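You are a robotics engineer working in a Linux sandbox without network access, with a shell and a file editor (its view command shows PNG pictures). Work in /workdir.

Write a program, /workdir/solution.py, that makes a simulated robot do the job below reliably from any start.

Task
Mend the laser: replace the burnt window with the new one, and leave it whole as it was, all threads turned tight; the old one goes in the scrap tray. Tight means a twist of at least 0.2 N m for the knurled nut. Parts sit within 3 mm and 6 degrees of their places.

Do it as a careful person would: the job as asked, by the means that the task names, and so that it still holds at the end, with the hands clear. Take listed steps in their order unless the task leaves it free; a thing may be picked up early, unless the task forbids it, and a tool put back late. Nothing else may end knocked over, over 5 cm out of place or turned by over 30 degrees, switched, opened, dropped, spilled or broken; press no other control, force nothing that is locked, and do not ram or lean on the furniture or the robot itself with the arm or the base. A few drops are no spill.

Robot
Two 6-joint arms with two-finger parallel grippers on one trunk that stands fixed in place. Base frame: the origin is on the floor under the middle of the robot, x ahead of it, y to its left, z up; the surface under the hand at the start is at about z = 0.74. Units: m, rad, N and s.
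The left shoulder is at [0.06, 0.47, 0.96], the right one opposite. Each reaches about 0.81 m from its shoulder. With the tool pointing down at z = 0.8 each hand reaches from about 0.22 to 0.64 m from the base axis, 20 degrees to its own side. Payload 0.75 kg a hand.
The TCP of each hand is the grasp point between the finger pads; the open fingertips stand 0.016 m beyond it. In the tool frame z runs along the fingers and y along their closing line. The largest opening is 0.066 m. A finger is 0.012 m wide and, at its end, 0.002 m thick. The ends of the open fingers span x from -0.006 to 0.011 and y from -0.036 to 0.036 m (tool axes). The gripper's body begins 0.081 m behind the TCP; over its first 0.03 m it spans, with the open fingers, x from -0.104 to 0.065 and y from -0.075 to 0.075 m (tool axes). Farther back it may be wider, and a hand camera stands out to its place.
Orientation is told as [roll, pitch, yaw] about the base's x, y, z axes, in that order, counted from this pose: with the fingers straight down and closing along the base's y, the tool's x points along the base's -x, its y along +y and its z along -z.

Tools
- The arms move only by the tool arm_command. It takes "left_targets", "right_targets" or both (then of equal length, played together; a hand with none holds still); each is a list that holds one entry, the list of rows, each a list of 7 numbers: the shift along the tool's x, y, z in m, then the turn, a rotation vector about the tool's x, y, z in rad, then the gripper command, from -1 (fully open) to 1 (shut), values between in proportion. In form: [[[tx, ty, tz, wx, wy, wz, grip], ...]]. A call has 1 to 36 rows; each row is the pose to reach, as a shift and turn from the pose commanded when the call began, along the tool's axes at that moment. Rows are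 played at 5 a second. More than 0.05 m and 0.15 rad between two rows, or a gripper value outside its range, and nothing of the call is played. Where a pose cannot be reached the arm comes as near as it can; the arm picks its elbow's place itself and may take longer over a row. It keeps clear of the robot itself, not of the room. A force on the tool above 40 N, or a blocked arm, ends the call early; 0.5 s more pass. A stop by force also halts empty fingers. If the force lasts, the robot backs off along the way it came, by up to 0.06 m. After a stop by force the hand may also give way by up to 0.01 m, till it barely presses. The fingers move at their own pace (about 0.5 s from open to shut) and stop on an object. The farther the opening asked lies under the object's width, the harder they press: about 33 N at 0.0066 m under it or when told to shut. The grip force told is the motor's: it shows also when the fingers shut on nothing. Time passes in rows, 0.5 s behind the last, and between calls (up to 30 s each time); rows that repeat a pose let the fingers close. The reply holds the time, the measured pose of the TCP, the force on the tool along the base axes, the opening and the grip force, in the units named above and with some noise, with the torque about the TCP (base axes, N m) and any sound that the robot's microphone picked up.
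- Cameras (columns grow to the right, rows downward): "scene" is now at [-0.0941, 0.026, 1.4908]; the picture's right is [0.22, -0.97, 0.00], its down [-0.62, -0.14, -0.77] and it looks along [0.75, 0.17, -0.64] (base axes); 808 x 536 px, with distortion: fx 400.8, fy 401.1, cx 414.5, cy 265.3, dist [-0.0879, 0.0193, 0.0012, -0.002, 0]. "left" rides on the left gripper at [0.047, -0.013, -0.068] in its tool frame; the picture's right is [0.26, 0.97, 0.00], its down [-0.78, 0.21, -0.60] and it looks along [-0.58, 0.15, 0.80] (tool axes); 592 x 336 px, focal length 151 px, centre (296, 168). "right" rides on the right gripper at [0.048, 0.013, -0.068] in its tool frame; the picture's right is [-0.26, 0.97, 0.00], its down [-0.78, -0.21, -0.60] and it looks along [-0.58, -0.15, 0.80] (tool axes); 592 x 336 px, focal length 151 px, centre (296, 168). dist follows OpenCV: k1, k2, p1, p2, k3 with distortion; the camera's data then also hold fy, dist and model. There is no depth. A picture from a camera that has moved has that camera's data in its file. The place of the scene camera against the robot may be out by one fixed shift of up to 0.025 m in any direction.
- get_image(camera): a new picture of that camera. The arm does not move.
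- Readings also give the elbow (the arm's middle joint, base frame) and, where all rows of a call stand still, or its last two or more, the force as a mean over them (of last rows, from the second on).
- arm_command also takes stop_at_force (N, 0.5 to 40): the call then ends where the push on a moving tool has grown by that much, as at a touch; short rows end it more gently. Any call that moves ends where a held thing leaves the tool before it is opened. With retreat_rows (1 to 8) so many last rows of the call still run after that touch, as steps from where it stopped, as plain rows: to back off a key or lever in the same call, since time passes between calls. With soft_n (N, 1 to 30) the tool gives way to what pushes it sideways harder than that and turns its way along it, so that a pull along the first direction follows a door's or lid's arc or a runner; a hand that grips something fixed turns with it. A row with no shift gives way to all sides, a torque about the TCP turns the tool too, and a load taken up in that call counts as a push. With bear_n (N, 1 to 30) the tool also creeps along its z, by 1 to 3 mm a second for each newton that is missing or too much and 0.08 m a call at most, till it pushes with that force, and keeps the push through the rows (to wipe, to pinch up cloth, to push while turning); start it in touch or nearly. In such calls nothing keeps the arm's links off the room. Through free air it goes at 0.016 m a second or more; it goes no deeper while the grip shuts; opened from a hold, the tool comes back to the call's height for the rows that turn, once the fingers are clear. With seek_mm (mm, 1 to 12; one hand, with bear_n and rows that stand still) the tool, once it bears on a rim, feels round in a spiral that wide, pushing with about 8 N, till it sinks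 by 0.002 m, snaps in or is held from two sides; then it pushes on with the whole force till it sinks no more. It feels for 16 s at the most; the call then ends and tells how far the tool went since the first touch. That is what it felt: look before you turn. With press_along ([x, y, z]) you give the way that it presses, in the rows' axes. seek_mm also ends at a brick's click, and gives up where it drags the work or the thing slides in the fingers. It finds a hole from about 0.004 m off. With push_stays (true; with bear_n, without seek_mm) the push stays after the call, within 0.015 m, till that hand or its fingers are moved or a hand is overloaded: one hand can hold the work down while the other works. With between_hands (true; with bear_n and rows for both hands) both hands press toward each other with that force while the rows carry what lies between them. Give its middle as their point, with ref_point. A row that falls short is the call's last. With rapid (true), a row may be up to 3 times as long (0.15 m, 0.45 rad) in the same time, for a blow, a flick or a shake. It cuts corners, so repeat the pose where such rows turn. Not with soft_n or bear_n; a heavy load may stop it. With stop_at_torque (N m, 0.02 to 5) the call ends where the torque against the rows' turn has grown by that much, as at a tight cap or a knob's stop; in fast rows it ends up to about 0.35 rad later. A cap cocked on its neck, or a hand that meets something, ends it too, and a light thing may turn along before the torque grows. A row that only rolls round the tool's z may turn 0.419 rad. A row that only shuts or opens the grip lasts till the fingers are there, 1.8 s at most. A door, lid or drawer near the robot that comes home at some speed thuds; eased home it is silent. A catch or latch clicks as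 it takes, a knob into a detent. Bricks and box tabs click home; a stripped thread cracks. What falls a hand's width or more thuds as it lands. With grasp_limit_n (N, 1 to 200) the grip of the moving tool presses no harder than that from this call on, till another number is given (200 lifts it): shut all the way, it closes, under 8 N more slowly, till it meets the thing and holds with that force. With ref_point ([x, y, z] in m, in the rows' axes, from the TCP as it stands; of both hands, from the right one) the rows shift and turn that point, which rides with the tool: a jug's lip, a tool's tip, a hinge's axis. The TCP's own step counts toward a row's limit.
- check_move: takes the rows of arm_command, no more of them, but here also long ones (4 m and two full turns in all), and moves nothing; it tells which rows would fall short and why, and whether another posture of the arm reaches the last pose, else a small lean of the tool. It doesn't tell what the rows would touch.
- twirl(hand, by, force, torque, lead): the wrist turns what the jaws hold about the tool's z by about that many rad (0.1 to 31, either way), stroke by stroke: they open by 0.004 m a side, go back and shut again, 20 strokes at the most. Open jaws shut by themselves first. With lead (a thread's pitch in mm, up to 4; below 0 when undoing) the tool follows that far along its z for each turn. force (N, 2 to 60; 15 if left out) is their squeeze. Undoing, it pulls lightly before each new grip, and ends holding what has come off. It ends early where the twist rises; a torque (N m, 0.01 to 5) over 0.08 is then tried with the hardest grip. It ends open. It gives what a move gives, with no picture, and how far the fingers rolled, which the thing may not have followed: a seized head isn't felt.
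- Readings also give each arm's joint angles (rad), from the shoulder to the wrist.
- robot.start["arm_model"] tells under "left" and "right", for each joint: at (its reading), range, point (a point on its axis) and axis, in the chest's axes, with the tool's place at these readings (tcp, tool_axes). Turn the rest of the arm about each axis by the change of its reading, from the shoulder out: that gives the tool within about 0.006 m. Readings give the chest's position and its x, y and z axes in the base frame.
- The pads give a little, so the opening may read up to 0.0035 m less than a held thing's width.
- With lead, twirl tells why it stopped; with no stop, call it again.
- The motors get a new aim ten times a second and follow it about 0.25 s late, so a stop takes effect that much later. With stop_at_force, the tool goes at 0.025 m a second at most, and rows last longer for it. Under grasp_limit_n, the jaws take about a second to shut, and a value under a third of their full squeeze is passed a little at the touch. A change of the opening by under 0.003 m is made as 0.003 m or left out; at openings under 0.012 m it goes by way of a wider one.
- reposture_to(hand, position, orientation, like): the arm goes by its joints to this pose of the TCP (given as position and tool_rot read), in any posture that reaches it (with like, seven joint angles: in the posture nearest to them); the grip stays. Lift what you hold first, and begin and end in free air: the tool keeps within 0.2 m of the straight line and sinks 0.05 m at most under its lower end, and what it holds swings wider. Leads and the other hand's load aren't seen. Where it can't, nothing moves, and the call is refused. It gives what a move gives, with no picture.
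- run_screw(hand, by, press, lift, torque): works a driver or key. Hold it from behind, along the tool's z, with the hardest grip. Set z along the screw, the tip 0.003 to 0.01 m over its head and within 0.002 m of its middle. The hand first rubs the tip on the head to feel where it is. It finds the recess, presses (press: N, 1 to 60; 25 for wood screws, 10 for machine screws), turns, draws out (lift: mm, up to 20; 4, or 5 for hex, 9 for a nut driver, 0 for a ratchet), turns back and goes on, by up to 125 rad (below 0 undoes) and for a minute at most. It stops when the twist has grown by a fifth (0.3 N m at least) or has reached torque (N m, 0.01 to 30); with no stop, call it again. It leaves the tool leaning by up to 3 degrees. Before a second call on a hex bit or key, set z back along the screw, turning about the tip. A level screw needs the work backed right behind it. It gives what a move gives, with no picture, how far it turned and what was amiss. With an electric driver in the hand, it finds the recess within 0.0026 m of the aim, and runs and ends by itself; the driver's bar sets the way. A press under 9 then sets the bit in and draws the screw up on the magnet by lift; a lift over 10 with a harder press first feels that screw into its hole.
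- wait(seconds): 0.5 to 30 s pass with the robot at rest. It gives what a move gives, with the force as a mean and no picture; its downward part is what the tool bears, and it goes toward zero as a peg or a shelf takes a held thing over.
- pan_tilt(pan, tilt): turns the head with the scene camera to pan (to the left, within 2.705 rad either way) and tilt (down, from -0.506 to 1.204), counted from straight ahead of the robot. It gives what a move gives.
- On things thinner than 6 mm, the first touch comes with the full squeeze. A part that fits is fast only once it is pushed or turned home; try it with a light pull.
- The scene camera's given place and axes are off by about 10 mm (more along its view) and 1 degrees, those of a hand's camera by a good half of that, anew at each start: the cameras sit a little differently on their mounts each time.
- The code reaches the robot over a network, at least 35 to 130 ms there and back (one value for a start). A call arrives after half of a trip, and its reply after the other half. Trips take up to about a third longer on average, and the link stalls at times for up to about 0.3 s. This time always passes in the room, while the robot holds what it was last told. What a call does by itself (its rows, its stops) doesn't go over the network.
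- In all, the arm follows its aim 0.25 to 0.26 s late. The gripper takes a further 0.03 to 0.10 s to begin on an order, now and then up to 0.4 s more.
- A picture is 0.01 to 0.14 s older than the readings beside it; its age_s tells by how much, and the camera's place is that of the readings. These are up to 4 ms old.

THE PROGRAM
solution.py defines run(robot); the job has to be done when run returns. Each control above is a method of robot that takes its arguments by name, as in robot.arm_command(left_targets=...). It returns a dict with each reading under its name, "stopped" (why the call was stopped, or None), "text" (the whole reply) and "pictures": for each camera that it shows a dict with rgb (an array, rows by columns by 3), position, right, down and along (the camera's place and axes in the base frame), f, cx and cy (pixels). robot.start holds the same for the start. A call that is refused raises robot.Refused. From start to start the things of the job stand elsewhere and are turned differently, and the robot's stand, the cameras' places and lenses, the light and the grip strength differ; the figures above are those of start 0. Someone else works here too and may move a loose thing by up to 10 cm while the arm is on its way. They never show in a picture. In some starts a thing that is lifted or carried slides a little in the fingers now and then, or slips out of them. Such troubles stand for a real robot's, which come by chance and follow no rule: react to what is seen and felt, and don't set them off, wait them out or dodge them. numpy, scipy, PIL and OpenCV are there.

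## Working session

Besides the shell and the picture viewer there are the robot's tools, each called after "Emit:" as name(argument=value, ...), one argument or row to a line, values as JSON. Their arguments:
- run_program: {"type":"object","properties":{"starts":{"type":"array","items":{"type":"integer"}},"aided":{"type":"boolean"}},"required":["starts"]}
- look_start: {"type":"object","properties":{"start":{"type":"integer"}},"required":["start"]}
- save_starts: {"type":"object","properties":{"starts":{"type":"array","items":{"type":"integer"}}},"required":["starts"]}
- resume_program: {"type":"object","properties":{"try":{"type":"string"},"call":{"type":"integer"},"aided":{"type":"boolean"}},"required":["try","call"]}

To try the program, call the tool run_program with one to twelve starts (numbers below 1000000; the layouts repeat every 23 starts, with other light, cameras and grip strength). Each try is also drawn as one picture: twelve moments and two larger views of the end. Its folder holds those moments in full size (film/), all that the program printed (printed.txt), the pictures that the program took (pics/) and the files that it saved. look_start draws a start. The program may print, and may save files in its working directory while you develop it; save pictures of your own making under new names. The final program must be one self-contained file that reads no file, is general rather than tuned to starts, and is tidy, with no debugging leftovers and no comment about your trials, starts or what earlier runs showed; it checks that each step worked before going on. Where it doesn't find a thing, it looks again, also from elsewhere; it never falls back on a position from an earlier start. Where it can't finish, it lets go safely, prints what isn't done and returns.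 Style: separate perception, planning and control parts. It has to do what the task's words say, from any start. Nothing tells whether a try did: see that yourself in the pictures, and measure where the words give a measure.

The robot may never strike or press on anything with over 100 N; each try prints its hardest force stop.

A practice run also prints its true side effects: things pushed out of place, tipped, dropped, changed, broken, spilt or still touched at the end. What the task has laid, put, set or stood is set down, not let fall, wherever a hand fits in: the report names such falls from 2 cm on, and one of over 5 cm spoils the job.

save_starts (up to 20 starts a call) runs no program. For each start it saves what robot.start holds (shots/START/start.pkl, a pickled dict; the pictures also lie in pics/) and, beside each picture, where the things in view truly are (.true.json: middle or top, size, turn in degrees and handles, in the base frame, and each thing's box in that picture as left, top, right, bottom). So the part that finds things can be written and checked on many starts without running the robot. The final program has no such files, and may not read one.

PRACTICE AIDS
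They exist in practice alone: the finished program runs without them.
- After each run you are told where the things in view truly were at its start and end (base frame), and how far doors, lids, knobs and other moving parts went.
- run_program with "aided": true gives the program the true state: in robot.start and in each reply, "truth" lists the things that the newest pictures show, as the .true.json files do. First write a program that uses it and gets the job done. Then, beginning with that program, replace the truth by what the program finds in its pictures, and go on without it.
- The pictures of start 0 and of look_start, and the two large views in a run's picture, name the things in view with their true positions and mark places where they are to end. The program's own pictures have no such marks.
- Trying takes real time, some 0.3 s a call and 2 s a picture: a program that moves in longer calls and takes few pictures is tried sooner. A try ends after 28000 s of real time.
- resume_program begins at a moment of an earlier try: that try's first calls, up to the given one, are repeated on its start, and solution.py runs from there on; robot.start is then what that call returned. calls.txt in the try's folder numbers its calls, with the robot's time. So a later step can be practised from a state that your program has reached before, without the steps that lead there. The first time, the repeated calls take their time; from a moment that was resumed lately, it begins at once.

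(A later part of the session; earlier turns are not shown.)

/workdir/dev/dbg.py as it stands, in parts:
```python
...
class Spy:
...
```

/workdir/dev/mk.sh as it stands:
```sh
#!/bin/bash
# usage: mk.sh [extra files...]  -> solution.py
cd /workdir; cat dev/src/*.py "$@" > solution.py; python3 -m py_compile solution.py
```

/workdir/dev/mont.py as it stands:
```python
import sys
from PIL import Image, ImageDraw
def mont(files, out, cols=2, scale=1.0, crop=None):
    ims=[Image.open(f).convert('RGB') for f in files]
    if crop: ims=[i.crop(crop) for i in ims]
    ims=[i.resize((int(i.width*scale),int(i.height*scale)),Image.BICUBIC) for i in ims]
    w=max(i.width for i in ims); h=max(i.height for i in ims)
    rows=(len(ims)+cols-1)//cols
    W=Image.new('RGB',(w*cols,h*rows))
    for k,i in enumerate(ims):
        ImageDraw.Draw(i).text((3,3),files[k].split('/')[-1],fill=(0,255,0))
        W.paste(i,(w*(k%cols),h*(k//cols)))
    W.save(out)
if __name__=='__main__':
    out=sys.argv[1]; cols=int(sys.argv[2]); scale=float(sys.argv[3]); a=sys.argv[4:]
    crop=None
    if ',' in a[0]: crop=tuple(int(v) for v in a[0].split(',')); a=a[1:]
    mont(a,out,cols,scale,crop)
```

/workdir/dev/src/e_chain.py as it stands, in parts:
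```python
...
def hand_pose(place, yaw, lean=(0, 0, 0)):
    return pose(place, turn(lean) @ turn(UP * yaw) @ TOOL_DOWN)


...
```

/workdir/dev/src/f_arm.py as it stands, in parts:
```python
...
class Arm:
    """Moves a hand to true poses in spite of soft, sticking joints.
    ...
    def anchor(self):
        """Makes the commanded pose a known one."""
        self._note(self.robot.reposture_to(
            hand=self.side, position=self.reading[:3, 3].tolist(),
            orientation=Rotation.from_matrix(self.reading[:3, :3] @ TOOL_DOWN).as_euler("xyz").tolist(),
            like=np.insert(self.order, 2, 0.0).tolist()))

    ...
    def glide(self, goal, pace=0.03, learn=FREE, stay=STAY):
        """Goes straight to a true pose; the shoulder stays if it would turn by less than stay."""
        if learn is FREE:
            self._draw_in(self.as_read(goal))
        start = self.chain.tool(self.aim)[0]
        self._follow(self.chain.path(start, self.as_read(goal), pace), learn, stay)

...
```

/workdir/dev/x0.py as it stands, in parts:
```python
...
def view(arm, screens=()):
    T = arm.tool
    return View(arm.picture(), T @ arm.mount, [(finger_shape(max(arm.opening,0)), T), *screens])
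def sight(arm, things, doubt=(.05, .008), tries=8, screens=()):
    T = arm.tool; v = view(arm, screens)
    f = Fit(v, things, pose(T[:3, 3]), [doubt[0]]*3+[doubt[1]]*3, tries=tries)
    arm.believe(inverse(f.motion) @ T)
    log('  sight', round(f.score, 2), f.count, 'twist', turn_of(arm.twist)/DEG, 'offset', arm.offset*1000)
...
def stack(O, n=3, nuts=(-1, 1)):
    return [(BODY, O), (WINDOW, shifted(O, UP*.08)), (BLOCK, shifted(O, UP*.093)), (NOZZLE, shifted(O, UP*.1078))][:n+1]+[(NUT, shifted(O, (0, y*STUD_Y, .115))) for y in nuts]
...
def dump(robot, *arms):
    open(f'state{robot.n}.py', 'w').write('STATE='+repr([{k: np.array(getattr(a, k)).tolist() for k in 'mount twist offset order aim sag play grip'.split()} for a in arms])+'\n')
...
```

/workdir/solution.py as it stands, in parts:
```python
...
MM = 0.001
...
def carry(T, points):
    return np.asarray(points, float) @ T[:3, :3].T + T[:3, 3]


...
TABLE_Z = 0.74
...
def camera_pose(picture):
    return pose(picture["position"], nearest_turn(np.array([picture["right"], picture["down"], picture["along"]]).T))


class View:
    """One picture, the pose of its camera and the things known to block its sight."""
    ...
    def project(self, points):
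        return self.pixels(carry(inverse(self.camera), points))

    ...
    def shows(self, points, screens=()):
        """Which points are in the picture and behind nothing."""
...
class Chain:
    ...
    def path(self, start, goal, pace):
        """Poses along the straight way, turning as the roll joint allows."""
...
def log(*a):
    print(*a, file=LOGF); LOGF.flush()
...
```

Emit:
run_program(
  starts=[46,47,48,49,50,51,52,53,54,55,56,57],
  aided=true,
)

```text
start 46: the program ran to its end; ended at 12 s after 6 calls; force stops 0; side effects: none; picture: runs/033_start46/film.png
truly, at the start (base frame, m): new window middle [0.55, -0.143, 0.746], turned 44.0 degrees; air jet block middle [0.443, 0.01, 0.84], turned -90.0 degrees; copper nozzle middle [0.443, 0.01, 0.865], turned -90.0 degrees; knurled nut middle [0.443, 0.058, 0.868], turned -90.0 degrees; knurled nut middle [0.443, -0.038, 0.868], turned -90.0 degrees; burnt window middle [0.443, 0.01, 0.826], turned -90.0 degrees; scrap tray top [0.448, 0.28, 0.744], turned -90.0 degrees; scrap tray middle [0.448, 0.28, 0.755], turned -90.0 degrees; clean pad middle [0.428, -0.24, 0.742], turned -90.0 degrees
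truly, at the end (base frame, m): new window middle [0.55, -0.143, 0.746], turned 44.0 degrees; air jet block middle [0.443, 0.01, 0.84], turned -90.0 degrees; copper nozzle middle [0.443, 0.01, 0.865], turned -90.0 degrees; knurled nut middle [0.443, 0.058, 0.868], turned -90.0 degrees; knurled nut middle [0.443, -0.038, 0.868], turned -90.0 degrees; burnt window middle [0.443, 0.01, 0.826], turned -90.0 degrees; scrap tray top [0.448, 0.28, 0.744], turned -90.0 degrees; scrap tray middle [0.448, 0.28, 0.755], turned -90.0 degrees; clean pad middle [0.428, -0.24, 0.742], turned -90.0 degrees

start 47: the program ran to its end; ended at 12 s after 6 calls; force stops 0; side effects: none; picture: runs/033_start47/film.png
truly, at the start (base frame, m): new window middle [0.503, -0.221, 0.75], turned -97.0 degrees; air jet block middle [0.443, 0.01, 0.84], turned -90.0 degrees; copper nozzle middle [0.443, 0.01, 0.865], turned -90.0 degrees; knurled nut middle [0.443, 0.058, 0.868], turned -90.0 degrees; knurled nut middle [0.443, -0.038, 0.868], turned -90.0 degrees; burnt window middle [0.443, 0.01, 0.826], turned -90.0 degrees; scrap tray top [0.448, 0.28, 0.744], turned -90.0 degrees; clean pad middle [0.451, -0.198, 0.742], turned -79.0 degrees; scrap tray middle [0.448, 0.28, 0.755], turned -90.0 degrees
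truly, at the end (base frame, m): new window middle [0.503, -0.221, 0.75], turned -97.0 degrees; air jet block middle [0.443, 0.01, 0.84], turned -90.0 degrees; copper nozzle middle [0.443, 0.01, 0.865], turned -90.0 degrees; knurled nut middle [0.443, 0.058, 0.868], turned -90.0 degrees; knurled nut middle [0.443, -0.038, 0.868], turned -90.0 degrees; burnt window middle [0.443, 0.01, 0.826], turned -90.0 degrees; scrap tray top [0.448, 0.28, 0.744], turned -90.0 degrees; scrap tray middle [0.448, 0.28, 0.755], turned -90.0 degrees; clean pad middle [0.451, -0.198, 0.742], turned -79.0 degrees

start 48: the program ran to its end; ended at 13 s after 6 calls; force stops 0; side effects: none; picture: runs/033_start48/film.png
truly, at the start (base frame, m): new window middle [0.322, -0.173, 0.75], turned 57.0 degrees; air jet block middle [0.443, 0.01, 0.84], turned -90.0 degrees; copper nozzle middle [0.443, 0.01, 0.865], turned -90.0 degrees; knurled nut middle [0.443, 0.058, 0.868], turned -90.0 degrees; knurled nut middle [0.443, -0.038, 0.868], turned -90.0 degrees; burnt window middle [0.443, 0.01, 0.826], turned -90.0 degrees; scrap tray top [0.448, 0.28, 0.744], turned -90.0 degrees; clean pad middle [0.318, -0.115, 0.742], turned -92.0 degrees; scrap tray middle [0.448, 0.28, 0.755], turned -90.0 degrees
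truly, at the end (base frame, m): new window middle [0.322, -0.173, 0.75], turned 57.0 degrees; air jet block middle [0.443, 0.01, 0.84], turned -90.0 degrees; copper nozzle middle [0.443, 0.01, 0.865], turned -90.0 degrees; knurled nut middle [0.443, 0.058, 0.868], turned -90.0 degrees; knurled nut middle [0.443, -0.038, 0.868], turned -90.0 degrees; burnt window middle [0.443, 0.01, 0.826], turned -90.0 degrees; scrap tray top [0.448, 0.28, 0.744], turned -90.0 degrees; scrap tray middle [0.448, 0.28, 0.755], turned -90.0 degrees; clean pad middle [0.318, -0.115, 0.742], turned -92.0 degrees

start 49: the program ran to its end; ended at 16 s after 8 calls; force stops 0; side effects: none; picture: runs/033_start49/film.png
truly, at the start (base frame, m): new window middle [0.496, -0.104, 0.746], turned 8.0 degrees; air jet block middle [0.443, 0.01, 0.84], turned -90.0 degrees; copper nozzle middle [0.443, 0.01, 0.865], turned -90.0 degrees; knurled nut middle [0.443, 0.058, 0.868], turned -90.0 degrees; knurled nut middle [0.443, -0.038, 0.868], turned -90.0 degrees; burnt window middle [0.443, 0.01, 0.826], turned -90.0 degrees; scrap tray top [0.448, 0.28, 0.744], turned -90.0 degrees; scrap tray middle [0.448, 0.28, 0.755], turned -90.0 degrees; clean pad middle [0.428, -0.24, 0.742], turned -90.0 degrees
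truly, at the end (base frame, m): new window middle [0.496, -0.104, 0.746], turned 8.0 degrees; air jet block middle [0.443, 0.01, 0.84], turned -90.0 degrees; copper nozzle middle [0.443, 0.01, 0.865], turned -90.0 degrees; knurled nut middle [0.443, 0.058, 0.868], turned -90.0 degrees; knurled nut middle [0.443, -0.038, 0.868], turned -90.0 degrees; burnt window middle [0.443, 0.01, 0.826], turned -90.0 degrees; scrap tray top [0.448, 0.28, 0.744], turned -90.0 degrees; scrap tray middle [0.448, 0.28, 0.755], turned -90.0 degrees; clean pad middle [0.428, -0.24, 0.742], turned -90.0 degrees

start 50: the program ran to its end; ended at 12 s after 6 calls; force stops 0; side effects: none; picture: runs/033_start50/film.png
truly, at the start (base frame, m): new window middle [0.439, -0.178, 0.75], turned 43.0 degrees; air jet block middle [0.443, 0.01, 0.84], turned -90.0 degrees; copper nozzle middle [0.443, 0.01, 0.865], turned -90.0 degrees; knurled nut middle [0.443, 0.058, 0.868], turned -90.0 degrees; knurled nut middle [0.443, -0.038, 0.868], turned -90.0 degrees; burnt window middle [0.443, 0.01, 0.826], turned -90.0 degrees; scrap tray top [0.448, 0.28, 0.744], turned -90.0 degrees; scrap tray middle [0.448, 0.28, 0.755], turned -90.0 degrees; clean pad middle [0.429, -0.265, 0.742], turned -99.0 degrees
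truly, at the end (base frame, m): new window middle [0.439, -0.178, 0.75], turned 43.0 degrees; air jet block middle [0.443, 0.01, 0.84], turned -90.0 degrees; copper nozzle middle [0.443, 0.01, 0.865], turned -90.0 degrees; knurled nut middle [0.443, 0.058, 0.868], turned -90.0 degrees; knurled nut middle [0.443, -0.038, 0.868], turned -90.0 degrees; burnt window middle [0.443, 0.01, 0.826], turned -90.0 degrees; scrap tray top [0.448, 0.28, 0.744], turned -90.0 degrees; scrap tray middle [0.448, 0.28, 0.755], turned -90.0 degrees; clean pad middle [0.429, -0.265, 0.742], turned -99.0 degrees

start 51: the program ran to its end; ended at 19 s after 8 calls; force stops 0; side effects: none; picture: runs/033_start51/film.png
truly, at the start (base frame, m): new window middle [0.42, -0.211, 0.75], turned -36.0 degrees; air jet block middle [0.493, 0.11, 0.84], turned -90.0 degrees; copper nozzle middle [0.493, 0.11, 0.865], turned -90.0 degrees; knurled nut middle [0.493, 0.158, 0.868], turned -90.0 degrees; knurled nut middle [0.493, 0.062, 0.868], turned -90.0 degrees; burnt window middle [0.493, 0.11, 0.826], turned -90.0 degrees; scrap tray top [0.498, 0.38, 0.744], turned -90.0 degrees; clean pad middle [0.47, -0.188, 0.742], turned -123.0 degrees; scrap tray middle [0.498, 0.38, 0.755], turned -90.0 degrees
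truly, at the end (base frame, m): new window middle [0.42, -0.211, 0.75], turned -36.0 degrees; air jet block middle [0.493, 0.11, 0.84], turned -90.0 degrees; copper nozzle middle [0.493, 0.11, 0.865], turned -90.0 degrees; knurled nut middle [0.493, 0.158, 0.868], turned -90.0 degrees; knurled nut middle [0.493, 0.062, 0.868], turned -90.0 degrees; burnt window middle [0.493, 0.11, 0.826], turned -90.0 degrees; scrap tray top [0.498, 0.38, 0.744], turned -90.0 degrees; scrap tray middle [0.498, 0.38, 0.755], turned -90.0 degrees; clean pad middle [0.47, -0.188, 0.742], turned -123.0 degrees

start 52: the program ran to its end; ended at 19 s after 8 calls; force stops 0; side effects: none; picture: runs/033_start52/film.png
truly, at the start (base frame, m): new window middle [0.533, -0.06, 0.75], turned -177.0 degrees; air jet block middle [0.493, 0.11, 0.84], turned -90.0 degrees; copper nozzle middle [0.493, 0.11, 0.865], turned -90.0 degrees; knurled nut middle [0.493, 0.158, 0.868], turned -90.0 degrees; knurled nut middle [0.493, 0.062, 0.868], turned -90.0 degrees; burnt window middle [0.493, 0.11, 0.826], turned -90.0 degrees; scrap tray top [0.498, 0.38, 0.744], turned -90.0 degrees; clean pad middle [0.539, -0.105, 0.742], turned -58.0 degrees; scrap tray middle [0.498, 0.38, 0.755], turned -90.0 degrees
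truly, at the end (base frame, m): new window middle [0.533, -0.06, 0.75], turned -177.0 degrees; air jet block middle [0.493, 0.11, 0.84], turned -90.0 degrees; copper nozzle middle [0.493, 0.11, 0.865], turned -90.0 degrees; knurled nut middle [0.493, 0.158, 0.868], turned -90.0 degrees; knurled nut middle [0.493, 0.062, 0.868], turned -90.0 degrees; burnt window middle [0.493, 0.11, 0.826], turned -90.0 degrees; scrap tray top [0.498, 0.38, 0.744], turned -90.0 degrees; scrap tray middle [0.498, 0.38, 0.755], turned -90.0 degrees

start 53: the program ran to its end; ended at 12 s after 6 calls; force stops 0; side effects: none; picture: runs/033_start53/film.png
truly, at the start (base frame, m): new window middle [0.509, -0.223, 0.75], turned -152.0 degrees; air jet block middle [0.443, 0.01, 0.84], turned -90.0 degrees; copper nozzle middle [0.443, 0.01, 0.865], turned -90.0 degrees; knurled nut middle [0.443, 0.058, 0.868], turned -90.0 degrees; knurled nut middle [0.443, -0.038, 0.868], turned -90.0 degrees; burnt window middle [0.443, 0.01, 0.826], turned -90.0 degrees; scrap tray top [0.448, 0.28, 0.744], turned -90.0 degrees; clean pad middle [0.523, -0.177, 0.742], turned -89.0 degrees; scrap tray middle [0.448, 0.28, 0.755], turned -90.0 degrees
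truly, at the end (base frame, m): new window middle [0.509, -0.223, 0.75], turned -152.0 degrees; air jet block middle [0.443, 0.01, 0.84], turned -90.0 degrees; copper nozzle middle [0.443, 0.01, 0.865], turned -90.0 degrees; knurled nut middle [0.443, 0.058, 0.868], turned -90.0 degrees; knurled nut middle [0.443, -0.038, 0.868], turned -90.0 degrees; burnt window middle [0.443, 0.01, 0.826], turned -90.0 degrees; scrap tray top [0.448, 0.28, 0.744], turned -90.0 degrees; scrap tray middle [0.448, 0.28, 0.755], turned -90.0 degrees

start 54: the program ran to its end; ended at 17 s after 8 calls; force stops 0; side effects: none; picture: runs/033_start54/film.png
truly, at the start (base frame, m): new window middle [0.517, -0.035, 0.746], turned 161.0 degrees; air jet block middle [0.443, 0.11, 0.84], turned -90.0 degrees; copper nozzle middle [0.443, 0.11, 0.865], turned -90.0 degrees; knurled nut middle [0.443, 0.158, 0.868], turned -90.0 degrees; knurled nut middle [0.443, 0.062, 0.868], turned -90.0 degrees; burnt window middle [0.443, 0.11, 0.826], turned -90.0 degrees; scrap tray top [0.448, 0.38, 0.744], turned -90.0 degrees; clean pad middle [0.428, -0.14, 0.742], turned -90.0 degrees
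truly, at the end (base frame, m): new window middle [0.517, -0.035, 0.746], turned 161.0 degrees; air jet block middle [0.443, 0.11, 0.84], turned -90.0 degrees; copper nozzle middle [0.443, 0.11, 0.865], turned -90.0 degrees; knurled nut middle [0.443, 0.158, 0.868], turned -90.0 degrees; knurled nut middle [0.443, 0.062, 0.868], turned -90.0 degrees; burnt window middle [0.443, 0.11, 0.826], turned -90.0 degrees; scrap tray top [0.448, 0.38, 0.744], turned -90.0 degrees; scrap tray middle [0.448, 0.38, 0.755], turned -90.0 degrees; clean pad middle [0.428, -0.14, 0.742], turned -90.0 degrees

start 55: the program ran to its end; ended at 17 s after 8 calls; force stops 0; side effects: none; picture: runs/033_start55/film.png
truly, at the start (base frame, m): new window middle [0.34, -0.082, 0.746], turned -77.0 degrees; air jet block middle [0.443, 0.01, 0.84], turned -90.0 degrees; copper nozzle middle [0.443, 0.01, 0.865], turned -90.0 degrees; knurled nut middle [0.443, 0.058, 0.868], turned -90.0 degrees; knurled nut middle [0.443, -0.038, 0.868], turned -90.0 degrees; burnt window middle [0.443, 0.01, 0.826], turned -90.0 degrees; scrap tray top [0.448, 0.28, 0.744], turned -90.0 degrees; clean pad middle [0.428, -0.24, 0.742], turned -90.0 degrees; scrap tray middle [0.448, 0.28, 0.755], turned -90.0 degrees; leaflet middle [0.652, -0.024, 0.873], turned -96.0 degrees
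truly, at the end (base frame, m): new window middle [0.34, -0.082, 0.746], turned -77.0 degrees; air jet block middle [0.443, 0.01, 0.84], turned -90.0 degrees; copper nozzle middle [0.443, 0.01, 0.865], turned -90.0 degrees; knurled nut middle [0.443, 0.058, 0.868], turned -90.0 degrees; knurled nut middle [0.443, -0.038, 0.868], turned -90.0 degrees; burnt window middle [0.443, 0.01, 0.826], turned -90.0 degrees; scrap tray top [0.448, 0.28, 0.744], turned -90.0 degrees; scrap tray middle [0.448, 0.28, 0.755], turned -90.0 degrees; clean pad middle [0.428, -0.24, 0.742], turned -90.0 degrees

start 56: the program ran to its end; ended at 13 s after 6 calls; force stops 0; side effects: none; picture: runs/033_start56/film.png
truly, at the start (base frame, m): new window middle [0.327, -0.259, 0.75], turned -55.0 degrees; air jet block middle [0.443, 0.01, 0.84], turned -90.0 degrees; copper nozzle middle [0.443, 0.01, 0.865], turned -90.0 degrees; knurled nut middle [0.443, 0.058, 0.868], turned -90.0 degrees; knurled nut middle [0.443, -0.038, 0.868], turned -90.0 degrees; burnt window middle [0.443, 0.01, 0.826], turned -90.0 degrees; scrap tray top [0.448, 0.28, 0.744], turned -90.0 degrees; clean pad middle [0.356, -0.203, 0.742], turned -103.0 degrees; scrap tray middle [0.448, 0.28, 0.755], turned -90.0 degrees
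truly, at the end (base frame, m): new window middle [0.327, -0.259, 0.75], turned -55.0 degrees; air jet block middle [0.443, 0.01, 0.84], turned -90.0 degrees; copper nozzle middle [0.443, 0.01, 0.865], turned -90.0 degrees; knurled nut middle [0.443, 0.058, 0.868], turned -90.0 degrees; knurled nut middle [0.443, -0.038, 0.868], turned -90.0 degrees; burnt window middle [0.443, 0.01, 0.826], turned -90.0 degrees; scrap tray top [0.448, 0.28, 0.744], turned -90.0 degrees; scrap tray middle [0.448, 0.28, 0.755], turned -90.0 degrees; clean pad middle [0.356, -0.203, 0.742], turned -103.0 degrees

start 57: the program ran to its end; ended at 12 s after 6 calls; force stops 0; side effects: none; picture: runs/033_start57/film.png
truly, at the start (base frame, m): new window middle [0.389, -0.183, 0.75], turned -59.0 degrees; air jet block middle [0.443, 0.01, 0.84], turned -90.0 degrees; copper nozzle middle [0.443, 0.01, 0.865], turned -90.0 degrees; knurled nut middle [0.443, 0.058, 0.868], turned -90.0 degrees; knurled nut middle [0.443, -0.038, 0.868], turned -90.0 degrees; burnt window middle [0.443, 0.01, 0.826], turned -90.0 degrees; scrap tray top [0.448, 0.28, 0.744], turned -90.0 degrees; scrap tray middle [0.448, 0.28, 0.755], turned -90.0 degrees; clean pad middle [0.333, -0.21, 0.742], turned -111.0 degrees
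truly, at the end (base frame, m): new window middle [0.389, -0.183, 0.75], turned -59.0 degrees; air jet block middle [0.443, 0.01, 0.84], turned -90.0 degrees; copper nozzle middle [0.443, 0.01, 0.865], turned -90.0 degrees; knurled nut middle [0.443, 0.058, 0.868], turned -90.0 degrees; knurled nut middle [0.443, -0.038, 0.868], turned -90.0 degrees; burnt window middle [0.443, 0.01, 0.826], turned -90.0 degrees; scrap tray top [0.448, 0.28, 0.744], turned -90.0 degrees; clean pad middle [0.333, -0.21, 0.742], turned -111.0 degrees; scrap tray middle [0.448, 0.28, 0.755], turned -90.0 degrees
```

Emit:
run_program(
  starts=[58,59,60,61,62,63,64,65,66,67,68],
  aided=true,
)

```text
start 58: the program ran to its end; ended at 17 s after 8 calls; force stops 0; side effects: none; picture: runs/034_start58/film.png
truly, at the start (base frame, m): new window middle [0.542, -0.178, 0.75], turned -111.0 degrees; air jet block middle [0.443, 0.01, 0.84], turned -90.0 degrees; copper nozzle middle [0.443, 0.01, 0.865], turned -90.0 degrees; knurled nut middle [0.443, 0.058, 0.868], turned -90.0 degrees; knurled nut middle [0.443, -0.038, 0.868], turned -90.0 degrees; burnt window middle [0.443, 0.01, 0.826], turned -90.0 degrees; scrap tray top [0.448, 0.28, 0.744], turned -90.0 degrees; scrap tray middle [0.448, 0.28, 0.755], turned -90.0 degrees
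truly, at the end (base frame, m): new window middle [0.542, -0.178, 0.75], turned -111.0 degrees; air jet block middle [0.443, 0.01, 0.84], turned -90.0 degrees; copper nozzle middle [0.443, 0.01, 0.865], turned -90.0 degrees; knurled nut middle [0.443, 0.058, 0.868], turned -90.0 degrees; knurled nut middle [0.443, -0.038, 0.868], turned -90.0 degrees; burnt window middle [0.443, 0.01, 0.826], turned -90.0 degrees; scrap tray top [0.448, 0.28, 0.744], turned -90.0 degrees; scrap tray middle [0.448, 0.28, 0.755], turned -90.0 degrees; clean pad middle [0.533, -0.239, 0.742], turned -77.0 degrees

start 59: the program ran to its end; ended at 12 s after 6 calls; force stops 0; side effects: none; picture: runs/034_start59/film.png
truly, at the start (base frame, m): new window middle [0.403, -0.287, 0.75], turned 90.0 degrees; air jet block middle [0.443, 0.01, 0.84], turned -90.0 degrees; copper nozzle middle [0.443, 0.01, 0.865], turned -90.0 degrees; knurled nut middle [0.443, 0.058, 0.868], turned -90.0 degrees; knurled nut middle [0.443, -0.038, 0.868], turned -90.0 degrees; burnt window middle [0.443, 0.01, 0.826], turned -90.0 degrees; scrap tray top [0.448, 0.28, 0.744], turned -90.0 degrees; clean pad middle [0.362, -0.259, 0.742], turned -77.0 degrees; scrap tray middle [0.448, 0.28, 0.755], turned -90.0 degrees; leaflet middle [0.697, -0.018, 0.873], turned -74.0 degrees
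truly, at the end (base frame, m): new window middle [0.403, -0.287, 0.75], turned 90.0 degrees; air jet block middle [0.443, 0.01, 0.84], turned -90.0 degrees; copper nozzle middle [0.443, 0.01, 0.865], turned -90.0 degrees; knurled nut middle [0.443, 0.058, 0.868], turned -90.0 degrees; knurled nut middle [0.443, -0.038, 0.868], turned -90.0 degrees; burnt window middle [0.443, 0.01, 0.826], turned -90.0 degrees; scrap tray top [0.448, 0.28, 0.744], turned -90.0 degrees; clean pad middle [0.362, -0.259, 0.742], turned -77.0 degrees; scrap tray middle [0.448, 0.28, 0.755], turned -90.0 degrees

start 60: the program ran to its end; ended at 19 s after 8 calls; force stops 0; side effects: none; picture: runs/034_start60/film.png
truly, at the start (base frame, m): new window middle [0.549, -0.061, 0.749], turned -98.0 degrees; air jet block middle [0.493, 0.11, 0.84], turned -90.0 degrees; copper nozzle middle [0.493, 0.11, 0.865], turned -90.0 degrees; knurled nut middle [0.493, 0.158, 0.868], turned -90.0 degrees; knurled nut middle [0.493, 0.062, 0.868], turned -90.0 degrees; burnt window middle [0.493, 0.11, 0.826], turned -90.0 degrees; scrap tray top [0.498, 0.38, 0.744], turned -90.0 degrees; scrap tray middle [0.498, 0.38, 0.755], turned -90.0 degrees; clean pad middle [0.487, -0.13, 0.742], turned -92.0 degrees
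truly, at the end (base frame, m): new window middle [0.549, -0.061, 0.749], turned -98.0 degrees; air jet block middle [0.493, 0.11, 0.84], turned -90.0 degrees; copper nozzle middle [0.493, 0.11, 0.865], turned -90.0 degrees; knurled nut middle [0.493, 0.158, 0.868], turned -90.0 degrees; knurled nut middle [0.493, 0.062, 0.868], turned -90.0 degrees; burnt window middle [0.493, 0.11, 0.826], turned -90.0 degrees; scrap tray top [0.498, 0.38, 0.744], turned -90.0 degrees; scrap tray middle [0.498, 0.38, 0.755], turned -90.0 degrees

start 61: the program ran to its end; ended at 12 s after 6 calls; force stops 0; side effects: none; picture: runs/034_start61/film.png
truly, at the start (base frame, m): new window middle [0.423, -0.187, 0.749], turned 14.0 degrees; air jet block middle [0.443, 0.01, 0.84], turned -90.0 degrees; copper nozzle middle [0.443, 0.01, 0.865], turned -90.0 degrees; knurled nut middle [0.443, 0.058, 0.868], turned -90.0 degrees; knurled nut middle [0.443, -0.038, 0.868], turned -90.0 degrees; burnt window middle [0.443, 0.01, 0.826], turned -90.0 degrees; scrap tray top [0.448, 0.28, 0.744], turned -90.0 degrees; clean pad middle [0.394, -0.285, 0.742], turned -125.0 degrees; scrap tray middle [0.448, 0.28, 0.755], turned -90.0 degrees
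truly, at the end (base frame, m): new window middle [0.423, -0.187, 0.749], turned 14.0 degrees; air jet block middle [0.443, 0.01, 0.84], turned -90.0 degrees; copper nozzle middle [0.443, 0.01, 0.865], turned -90.0 degrees; knurled nut middle [0.443, 0.058, 0.868], turned -90.0 degrees; knurled nut middle [0.443, -0.038, 0.868], turned -90.0 degrees; burnt window middle [0.443, 0.01, 0.826], turned -90.0 degrees; scrap tray top [0.448, 0.28, 0.744], turned -90.0 degrees; clean pad middle [0.394, -0.285, 0.742], turned -125.0 degrees; scrap tray middle [0.448, 0.28, 0.755], turned -90.0 degrees

start 62: the program ran to its end; ended at 12 s after 6 calls; force stops 0; side effects: none; picture: runs/034_start62/film.png
truly, at the start (base frame, m): new window middle [0.305, -0.217, 0.746], turned -38.0 degrees; air jet block middle [0.443, 0.01, 0.84], turned -90.0 degrees; copper nozzle middle [0.443, 0.01, 0.865], turned -90.0 degrees; knurled nut middle [0.443, 0.058, 0.868], turned -90.0 degrees; knurled nut middle [0.443, -0.038, 0.868], turned -90.0 degrees; burnt window middle [0.443, 0.01, 0.826], turned -90.0 degrees; scrap tray top [0.448, 0.28, 0.744], turned -90.0 degrees; clean pad middle [0.428, -0.24, 0.742], turned -90.0 degrees; scrap tray middle [0.448, 0.28, 0.755], turned -90.0 degrees
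truly, at the end (base frame, m): new window middle [0.305, -0.217, 0.746], turned -38.0 degrees; air jet block middle [0.443, 0.01, 0.84], turned -90.0 degrees; copper nozzle middle [0.443, 0.01, 0.865], turned -90.0 degrees; knurled nut middle [0.443, 0.058, 0.868], turned -90.0 degrees; knurled nut middle [0.443, -0.038, 0.868], turned -90.0 degrees; burnt window middle [0.443, 0.01, 0.826], turned -90.0 degrees; scrap tray top [0.448, 0.28, 0.744], turned -90.0 degrees; scrap tray middle [0.448, 0.28, 0.755], turned -90.0 degrees; clean pad middle [0.428, -0.24, 0.742], turned -90.0 degrees

start 63: the program ran to its end; ended at 15 s after 8 calls; force stops 0; side effects: none; picture: runs/034_start63/film.png
truly, at the start (base frame, m): new window middle [0.321, -0.063, 0.75], turned 114.0 degrees; air jet block middle [0.443, 0.01, 0.84], turned -90.0 degrees; copper nozzle middle [0.443, 0.01, 0.865], turned -90.0 degrees; knurled nut middle [0.443, 0.058, 0.868], turned -90.0 degrees; knurled nut middle [0.443, -0.038, 0.868], turned -90.0 degrees; burnt window middle [0.443, 0.01, 0.826], turned -90.0 degrees; scrap tray top [0.448, 0.28, 0.744], turned -90.0 degrees; clean pad middle [0.321, -0.112, 0.742], turned -89.0 degrees; scrap tray middle [0.448, 0.28, 0.755], turned -90.0 degrees
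truly, at the end (base frame, m): new window middle [0.321, -0.063, 0.75], turned 114.0 degrees; air jet block middle [0.443, 0.01, 0.84], turned -90.0 degrees; copper nozzle middle [0.443, 0.01, 0.865], turned -90.0 degrees; knurled nut middle [0.443, 0.058, 0.868], turned -90.0 degrees; knurled nut middle [0.443, -0.038, 0.868], turned -90.0 degrees; burnt window middle [0.443, 0.01, 0.826], turned -90.0 degrees; scrap tray top [0.448, 0.28, 0.744], turned -90.0 degrees; scrap tray middle [0.448, 0.28, 0.755], turned -90.0 degrees; clean pad middle [0.321, -0.112, 0.742], turned -89.0 degrees

start 64: the program ran to its end; ended at 12 s after 6 calls; force stops 0; side effects: none; picture: runs/034_start64/film.png
truly, at the start (base frame, m): new window middle [0.302, -0.156, 0.746], turned -136.0 degrees; air jet block middle [0.443, 0.01, 0.84], turned -90.0 degrees; copper nozzle middle [0.443, 0.01, 0.865], turned -90.0 degrees; knurled nut middle [0.443, 0.058, 0.868], turned -90.0 degrees; knurled nut middle [0.443, -0.038, 0.868], turned -90.0 degrees; burnt window middle [0.443, 0.01, 0.826], turned -90.0 degrees; scrap tray top [0.448, 0.28, 0.744], turned -90.0 degrees; clean pad middle [0.428, -0.24, 0.742], turned -90.0 degrees; scrap tray middle [0.448, 0.28, 0.755], turned -90.0 degrees
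truly, at the end (base frame, m): new window middle [0.302, -0.156, 0.746], turned -136.0 degrees; air jet block middle [0.443, 0.01, 0.84], turned -90.0 degrees; copper nozzle middle [0.443, 0.01, 0.865], turned -90.0 degrees; knurled nut middle [0.443, 0.058, 0.868], turned -90.0 degrees; knurled nut middle [0.443, -0.038, 0.868], turned -90.0 degrees; burnt window middle [0.443, 0.01, 0.826], turned -90.0 degrees; scrap tray top [0.448, 0.28, 0.744], turned -90.0 degrees; scrap tray middle [0.448, 0.28, 0.755], turned -90.0 degrees; clean pad middle [0.428, -0.24, 0.742], turned -90.0 degrees

start 65: the program ran to its end; ended at 14 s after 8 calls; force stops 0; side effects: none; picture: runs/034_start65/film.png
truly, at the start (base frame, m): new window middle [0.292, -0.016, 0.746], turned -58.0 degrees; air jet block middle [0.443, 0.01, 0.84], turned -90.0 degrees; copper nozzle middle [0.443, 0.01, 0.865], turned -90.0 degrees; knurled nut middle [0.443, 0.058, 0.868], turned -90.0 degrees; knurled nut middle [0.443, -0.038, 0.868], turned -90.0 degrees; burnt window middle [0.443, 0.01, 0.826], turned -90.0 degrees; scrap tray top [0.448, 0.28, 0.744], turned -90.0 degrees; scrap tray middle [0.448, 0.28, 0.755], turned -90.0 degrees; clean pad middle [0.428, -0.24, 0.742], turned -90.0 degrees
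truly, at the end (base frame, m): new window middle [0.292, -0.016, 0.746], turned -58.0 degrees; air jet block middle [0.443, 0.01, 0.84], turned -90.0 degrees; copper nozzle middle [0.443, 0.01, 0.865], turned -90.0 degrees; knurled nut middle [0.443, 0.058, 0.868], turned -90.0 degrees; knurled nut middle [0.443, -0.038, 0.868], turned -90.0 degrees; burnt window middle [0.443, 0.01, 0.826], turned -90.0 degrees; scrap tray top [0.448, 0.28, 0.744], turned -90.0 degrees; scrap tray middle [0.448, 0.28, 0.755], turned -90.0 degrees; clean pad middle [0.428, -0.24, 0.742], turned -90.0 degrees

start 66: the program ran to its end; ended at 18 s after 8 calls; force stops 0; side effects: none; picture: runs/034_start66/film.png
truly, at the start (base frame, m): new window middle [0.312, -0.013, 0.746], turned -138.0 degrees; air jet block middle [0.443, 0.11, 0.84], turned -90.0 degrees; copper nozzle middle [0.443, 0.11, 0.865], turned -90.0 degrees; knurled nut middle [0.443, 0.158, 0.868], turned -90.0 degrees; knurled nut middle [0.443, 0.062, 0.868], turned -90.0 degrees; burnt window middle [0.443, 0.11, 0.826], turned -90.0 degrees; scrap tray top [0.448, 0.38, 0.744], turned -90.0 degrees; clean pad middle [0.428, -0.14, 0.742], turned -90.0 degrees; leaflet middle [0.684, -0.012, 0.873], turned -92.0 degrees; scrap tray middle [0.448, 0.38, 0.755], turned -90.0 degrees
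truly, at the end (base frame, m): new window middle [0.312, -0.013, 0.746], turned -138.0 degrees; air jet block middle [0.443, 0.11, 0.84], turned -90.0 degrees; copper nozzle middle [0.443, 0.11, 0.865], turned -90.0 degrees; knurled nut middle [0.443, 0.158, 0.868], turned -90.0 degrees; knurled nut middle [0.443, 0.062, 0.868], turned -90.0 degrees; burnt window middle [0.443, 0.11, 0.826], turned -90.0 degrees; scrap tray top [0.448, 0.38, 0.744], turned -90.0 degrees; scrap tray middle [0.448, 0.38, 0.755], turned -90.0 degrees; clean pad middle [0.428, -0.14, 0.742], turned -90.0 degrees

start 67: the program ran to its end; ended at 20 s after 8 calls; force stops 0; side effects: none; picture: runs/034_start67/film.png
truly, at the start (base frame, m): new window middle [0.333, -0.001, 0.75], turned -123.0 degrees; air jet block middle [0.493, 0.11, 0.84], turned -90.0 degrees; copper nozzle middle [0.493, 0.11, 0.865], turned -90.0 degrees; knurled nut middle [0.493, 0.158, 0.868], turned -90.0 degrees; knurled nut middle [0.493, 0.062, 0.868], turned -90.0 degrees; burnt window middle [0.493, 0.11, 0.826], turned -90.0 degrees; scrap tray top [0.498, 0.38, 0.744], turned -90.0 degrees; clean pad middle [0.337, -0.055, 0.742], turned -94.0 degrees; scrap tray middle [0.498, 0.38, 0.755], turned -90.0 degrees
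truly, at the end (base frame, m): new window middle [0.333, -0.001, 0.75], turned -123.0 degrees; air jet block middle [0.493, 0.11, 0.84], turned -90.0 degrees; copper nozzle middle [0.493, 0.11, 0.865], turned -90.0 degrees; knurled nut middle [0.493, 0.158, 0.868], turned -90.0 degrees; knurled nut middle [0.493, 0.062, 0.868], turned -90.0 degrees; burnt window middle [0.493, 0.11, 0.826], turned -90.0 degrees; scrap tray top [0.498, 0.38, 0.744], turned -90.0 degrees; scrap tray middle [0.498, 0.38, 0.755], turned -90.0 degrees

start 68: the program ran to its end; ended at 12 s after 6 calls; force stops 0; side effects: none; picture: runs/034_start68/film.png
truly, at the start (base frame, m): new window middle [0.438, -0.294, 0.75], turned 135.0 degrees; air jet block middle [0.443, 0.01, 0.84], turned -90.0 degrees; copper nozzle middle [0.443, 0.01, 0.865], turned -90.0 degrees; knurled nut middle [0.443, 0.058, 0.868], turned -90.0 degrees; knurled nut middle [0.443, -0.038, 0.868], turned -90.0 degrees; burnt window middle [0.443, 0.01, 0.826], turned -90.0 degrees; scrap tray top [0.448, 0.28, 0.744], turned -90.0 degrees; clean pad middle [0.409, -0.257, 0.742], turned -104.0 degrees; scrap tray middle [0.448, 0.28, 0.755], turned -90.0 degrees; leaflet middle [0.674, -0.11, 0.873], turned -83.0 degrees
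truly, at the end (base frame, m): new window middle [0.438, -0.294, 0.75], turned 135.0 degrees; air jet block middle [0.443, 0.01, 0.84], turned -90.0 degrees; copper nozzle middle [0.443, 0.01, 0.865], turned -90.0 degrees; knurled nut middle [0.443, 0.058, 0.868], turned -90.0 degrees; knurled nut middle [0.443, -0.038, 0.868], turned -90.0 degrees; burnt window middle [0.443, 0.01, 0.826], turned -90.0 degrees; scrap tray top [0.448, 0.28, 0.744], turned -90.0 degrees; clean pad middle [0.409, -0.257, 0.742], turned -104.0 degrees; scrap tray middle [0.448, 0.28, 0.755], turned -90.0 degrees
```

```bash
cd /workdir; mkdir -p surv; for d in runs/03[34]_start*; do s=${d##*start}; cp $d/survey.pkl surv/$((s-46)).pkl; cp $d/pics/*scene.png surv/ 2>/dev/null; cp $(ls $d/pics/*scene.png | tail -1) surv/s$((s-46)).png; done; rm -f surv/0*_scene.png; python3 dev/mont.py /tmp/m.png 3 0.8 120,60,760,440 surv/s{1,3,5,8,9,12,14,20,22}.png
```

```text
(no output)
```

View /tmp/m.png

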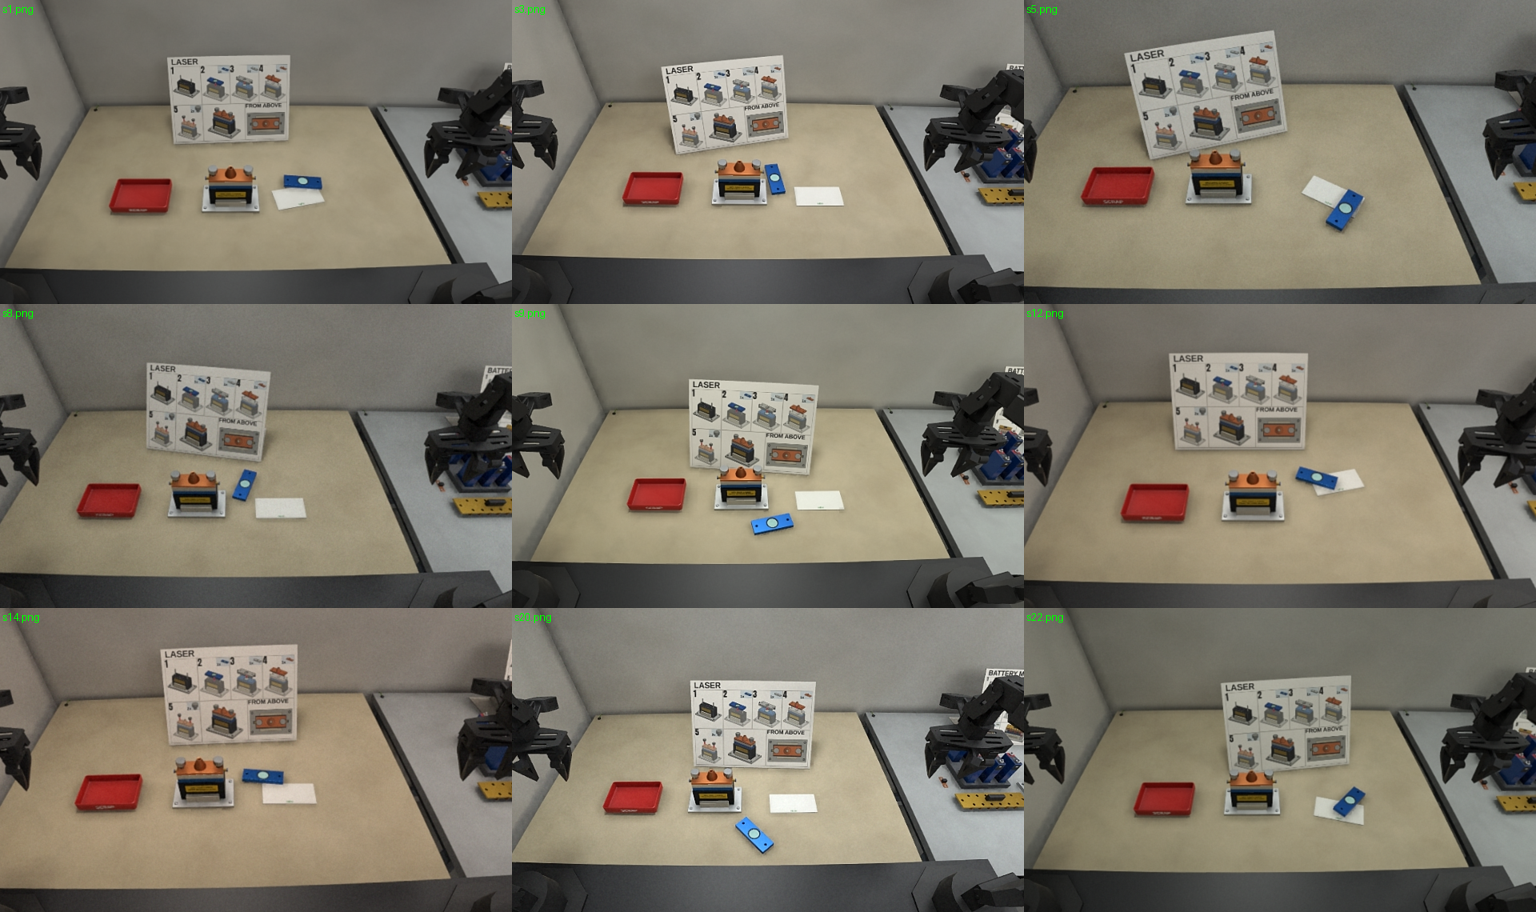

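```bash
cd /workdir; cat > dev/src/d_survey.py <<'E'
class Overview:
    """A view laid out on a level grid, its colours taken relative to the table's."""

    STEP = 3 * MM
    CORNER = np.array([0.15, -0.6])
    CELLS = np.stack(np.meshgrid(*[np.arange(n) for n in (190, 420)], indexing="ij"), -1) * STEP + CORNER

    def __init__(self, view):
        self.view = view
        self.logs = np.log(cv2.GaussianBlur(view.rgb.astype(np.float32), (0, 0), 0.6) + 8)
        self.table = np.zeros(3)
        colours, seen = self.layer(0)
        middle = seen & (abs(self.CELLS - (0.42, 0)) < (0.17, 0.42)).all(axis=2)
        self.table = np.median(colours[middle if middle.any() else seen], axis=0)

    def layer(self, height):
        """Redness, blueness and brightness of the cells at a height, and which are in sight."""
        points = np.dstack([self.CELLS, np.full(self.CELLS.shape[:2], TABLE_Z + height)])
        at = self.view.project(points).astype(np.float32)
        red, green, blue = cv2.split(cv2.remap(self.logs, at[..., 0], at[..., 1], cv2.INTER_LINEAR))
        seen = self.view.shows(points.reshape(-1, 3)).reshape(red.shape)
        return np.dstack([red - green, blue - green, (red + green + blue) / 3]) - self.table, seen
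E
dev/mk.sh; cat > /tmp/c.py <<'E'
import sys; sys.path.insert(0,'/workdir')
from solution import *
import pickle
import matplotlib
E
cat > /tmp/c.py <<'E'
import sys; sys.path.insert(0,'/workdir')
from solution import *
import pickle, time
np.set_printoptions(precision=2, suppress=True, linewidth=200)
out=[]
for L in (1,8,9,14,20,22):
    d=pickle.load(open(f'surv/{L}.pkl','rb')); v=View(d['pic'],camera_pose(d['pic']))
    t=time.time(); o=Overview(v); c,s=o.layer(.007); 
    im=[np.clip(128+c[...,i]*k,0,255)[::-1,::-1] for i,k in ((0,150),(1,150),(2,80))]
    out.append(np.hstack(im)); print(o.table, time.time()-t)
cv2.imwrite('/tmp/m.png',np.vstack(out).astype(np.uint8))
E
python3 /tmp/c.py
```

```text
[ 0.06 -0.18  5.  ] 0.02826094627380371
[ 0.06 -0.18  4.98] 0.02512502670288086
[ 0.06 -0.19  5.11] 0.02171158790588379
[ 0.12 -0.2   5.01] 0.023213624954223633
[ 0.06 -0.16  5.18] 0.024281978607177734
[ 0.05 -0.19  4.96] 0.022031545639038086
```

View /tmp/m.png

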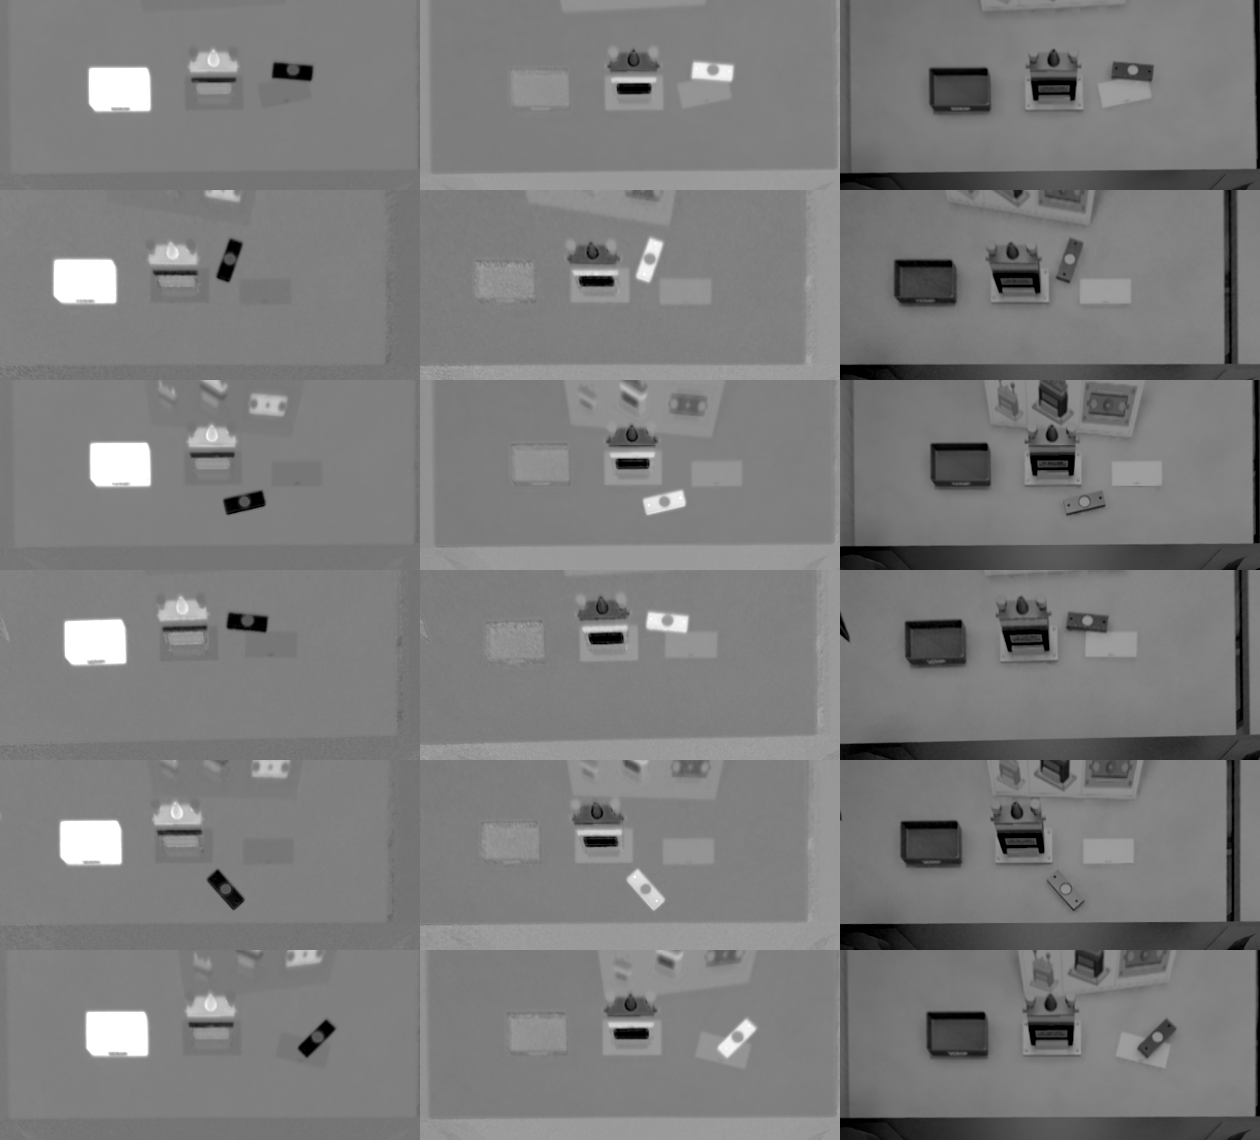

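```bash
cd /workdir; cat > dev/x2.py <<'E'
def run(robot):
    robot = Spy(robot)
    L, R = Arm(robot, 'left'), Arm(robot, 'right')
    L.anchor(); R.anchor(); R.glide(hand_pose((0.28, -0.42, 1.05), 0), .04)
    robot.pan_tilt(pan=0.0, tilt=0.6)
    out = []
    for yaw, lean in ((0, (0, 0, 0)), (1.57, (0, 0, 0)), (-2.6, (0, 0, 0)), (1.57, (0, -.7, 0)), (0, (0, -.7, 0)), (-1.57, (0, -.7, 0))):
        L.glide(hand_pose((0.33 if not lean[1] else .42, 0.05, 1.08 if not lean[1] else 1.15), yaw, lean))
        out.append((robot.get_image(camera='scene')['pictures']['scene'], L.reading))
    pickle.dump(out, open('hand.pkl', 'wb'))
E
dev/mk.sh dev/dbg.py dev/x2.py
```

```text
(no output)
```

Emit:
run_program(
  starts=[0],
  aided=true,
)

```text
start 0: the program ran to its end; ended at 44 s after 20 calls; force stops 0; side effects: none; picture: runs/035_start0/film.png
truly, at the start (base frame, m): new window middle [0.55, -0.143, 0.746], turned 44.0 degrees; air jet block middle [0.443, 0.01, 0.84], turned -90.0 degrees; copper nozzle middle [0.443, 0.01, 0.865], turned -90.0 degrees; knurled nut middle [0.443, 0.058, 0.868], turned -90.0 degrees; knurled nut middle [0.443, -0.038, 0.868], turned -90.0 degrees; burnt window middle [0.443, 0.01, 0.826], turned -90.0 degrees; scrap tray top [0.448, 0.28, 0.744], turned -90.0 degrees; clean pad middle [0.428, -0.24, 0.742], turned -90.0 degrees; scrap tray middle [0.448, 0.28, 0.755], turned -90.0 degrees
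truly, at the end (base frame, m): new window middle [0.55, -0.143, 0.746], turned 44.0 degrees; air jet block middle [0.443, 0.01, 0.84], turned -90.0 degrees; copper nozzle middle [0.443, 0.01, 0.865], turned -90.0 degrees; knurled nut middle [0.443, 0.058, 0.868], turned -90.0 degrees; knurled nut middle [0.443, -0.038, 0.868], turned -90.0 degrees; burnt window middle [0.443, 0.01, 0.826], turned -90.0 degrees; scrap tray top [0.448, 0.28, 0.744], turned -90.0 degrees; clean pad middle [0.428, -0.24, 0.742], turned -90.0 degrees
```

```bash
cd /workdir; cat > /tmp/c.py <<'E'
import sys; sys.path.insert(0,'/workdir')
from solution import *
import pickle
out=[]
for pic,T in pickle.load(open('runs/035_start0/hand.pkl','rb')):
    v=View(pic,camera_pose(pic)); c=v.project(carry(T,(0,0,-.08))).astype(int); S=2
    im=cv2.resize((255*(v.rgb/255.)**.55).astype(np.uint8),None,fx=S,fy=S,interpolation=cv2.INTER_CUBIC)
    P=lambda p: tuple(int(a) for a in (v.project(carry(T,np.array(p)*MM))+.5)*S)
    for z,col in ((-81,(0,255,0)),):
        q=[(-104,-75,z),(65,-75,z),(65,75,z),(-104,75,z)]
        for i in range(4): cv2.line(im,P(q[i]),P(q[i-1]),col,1)
    cv2.circle(im,P((47,-13,-68)),4,(255,0,0),1); cv2.circle(im,P((0,0,0)),4,(255,255,0),1)
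    im=cv2.copyMakeBorder(im,300,300,300,300,0); x,y=c*S+300
    out.append(im[y-230:y+230,x-250:x+250])
cv2.imwrite('/tmp/m.png',np.vstack([np.hstack(out[:3]),np.hstack(out[3:])])[...,::-1])
E
cd /tmp && (cd /workdir; python3 /tmp/c.py; rm -f log.txt)
```

```text
(no output)
```

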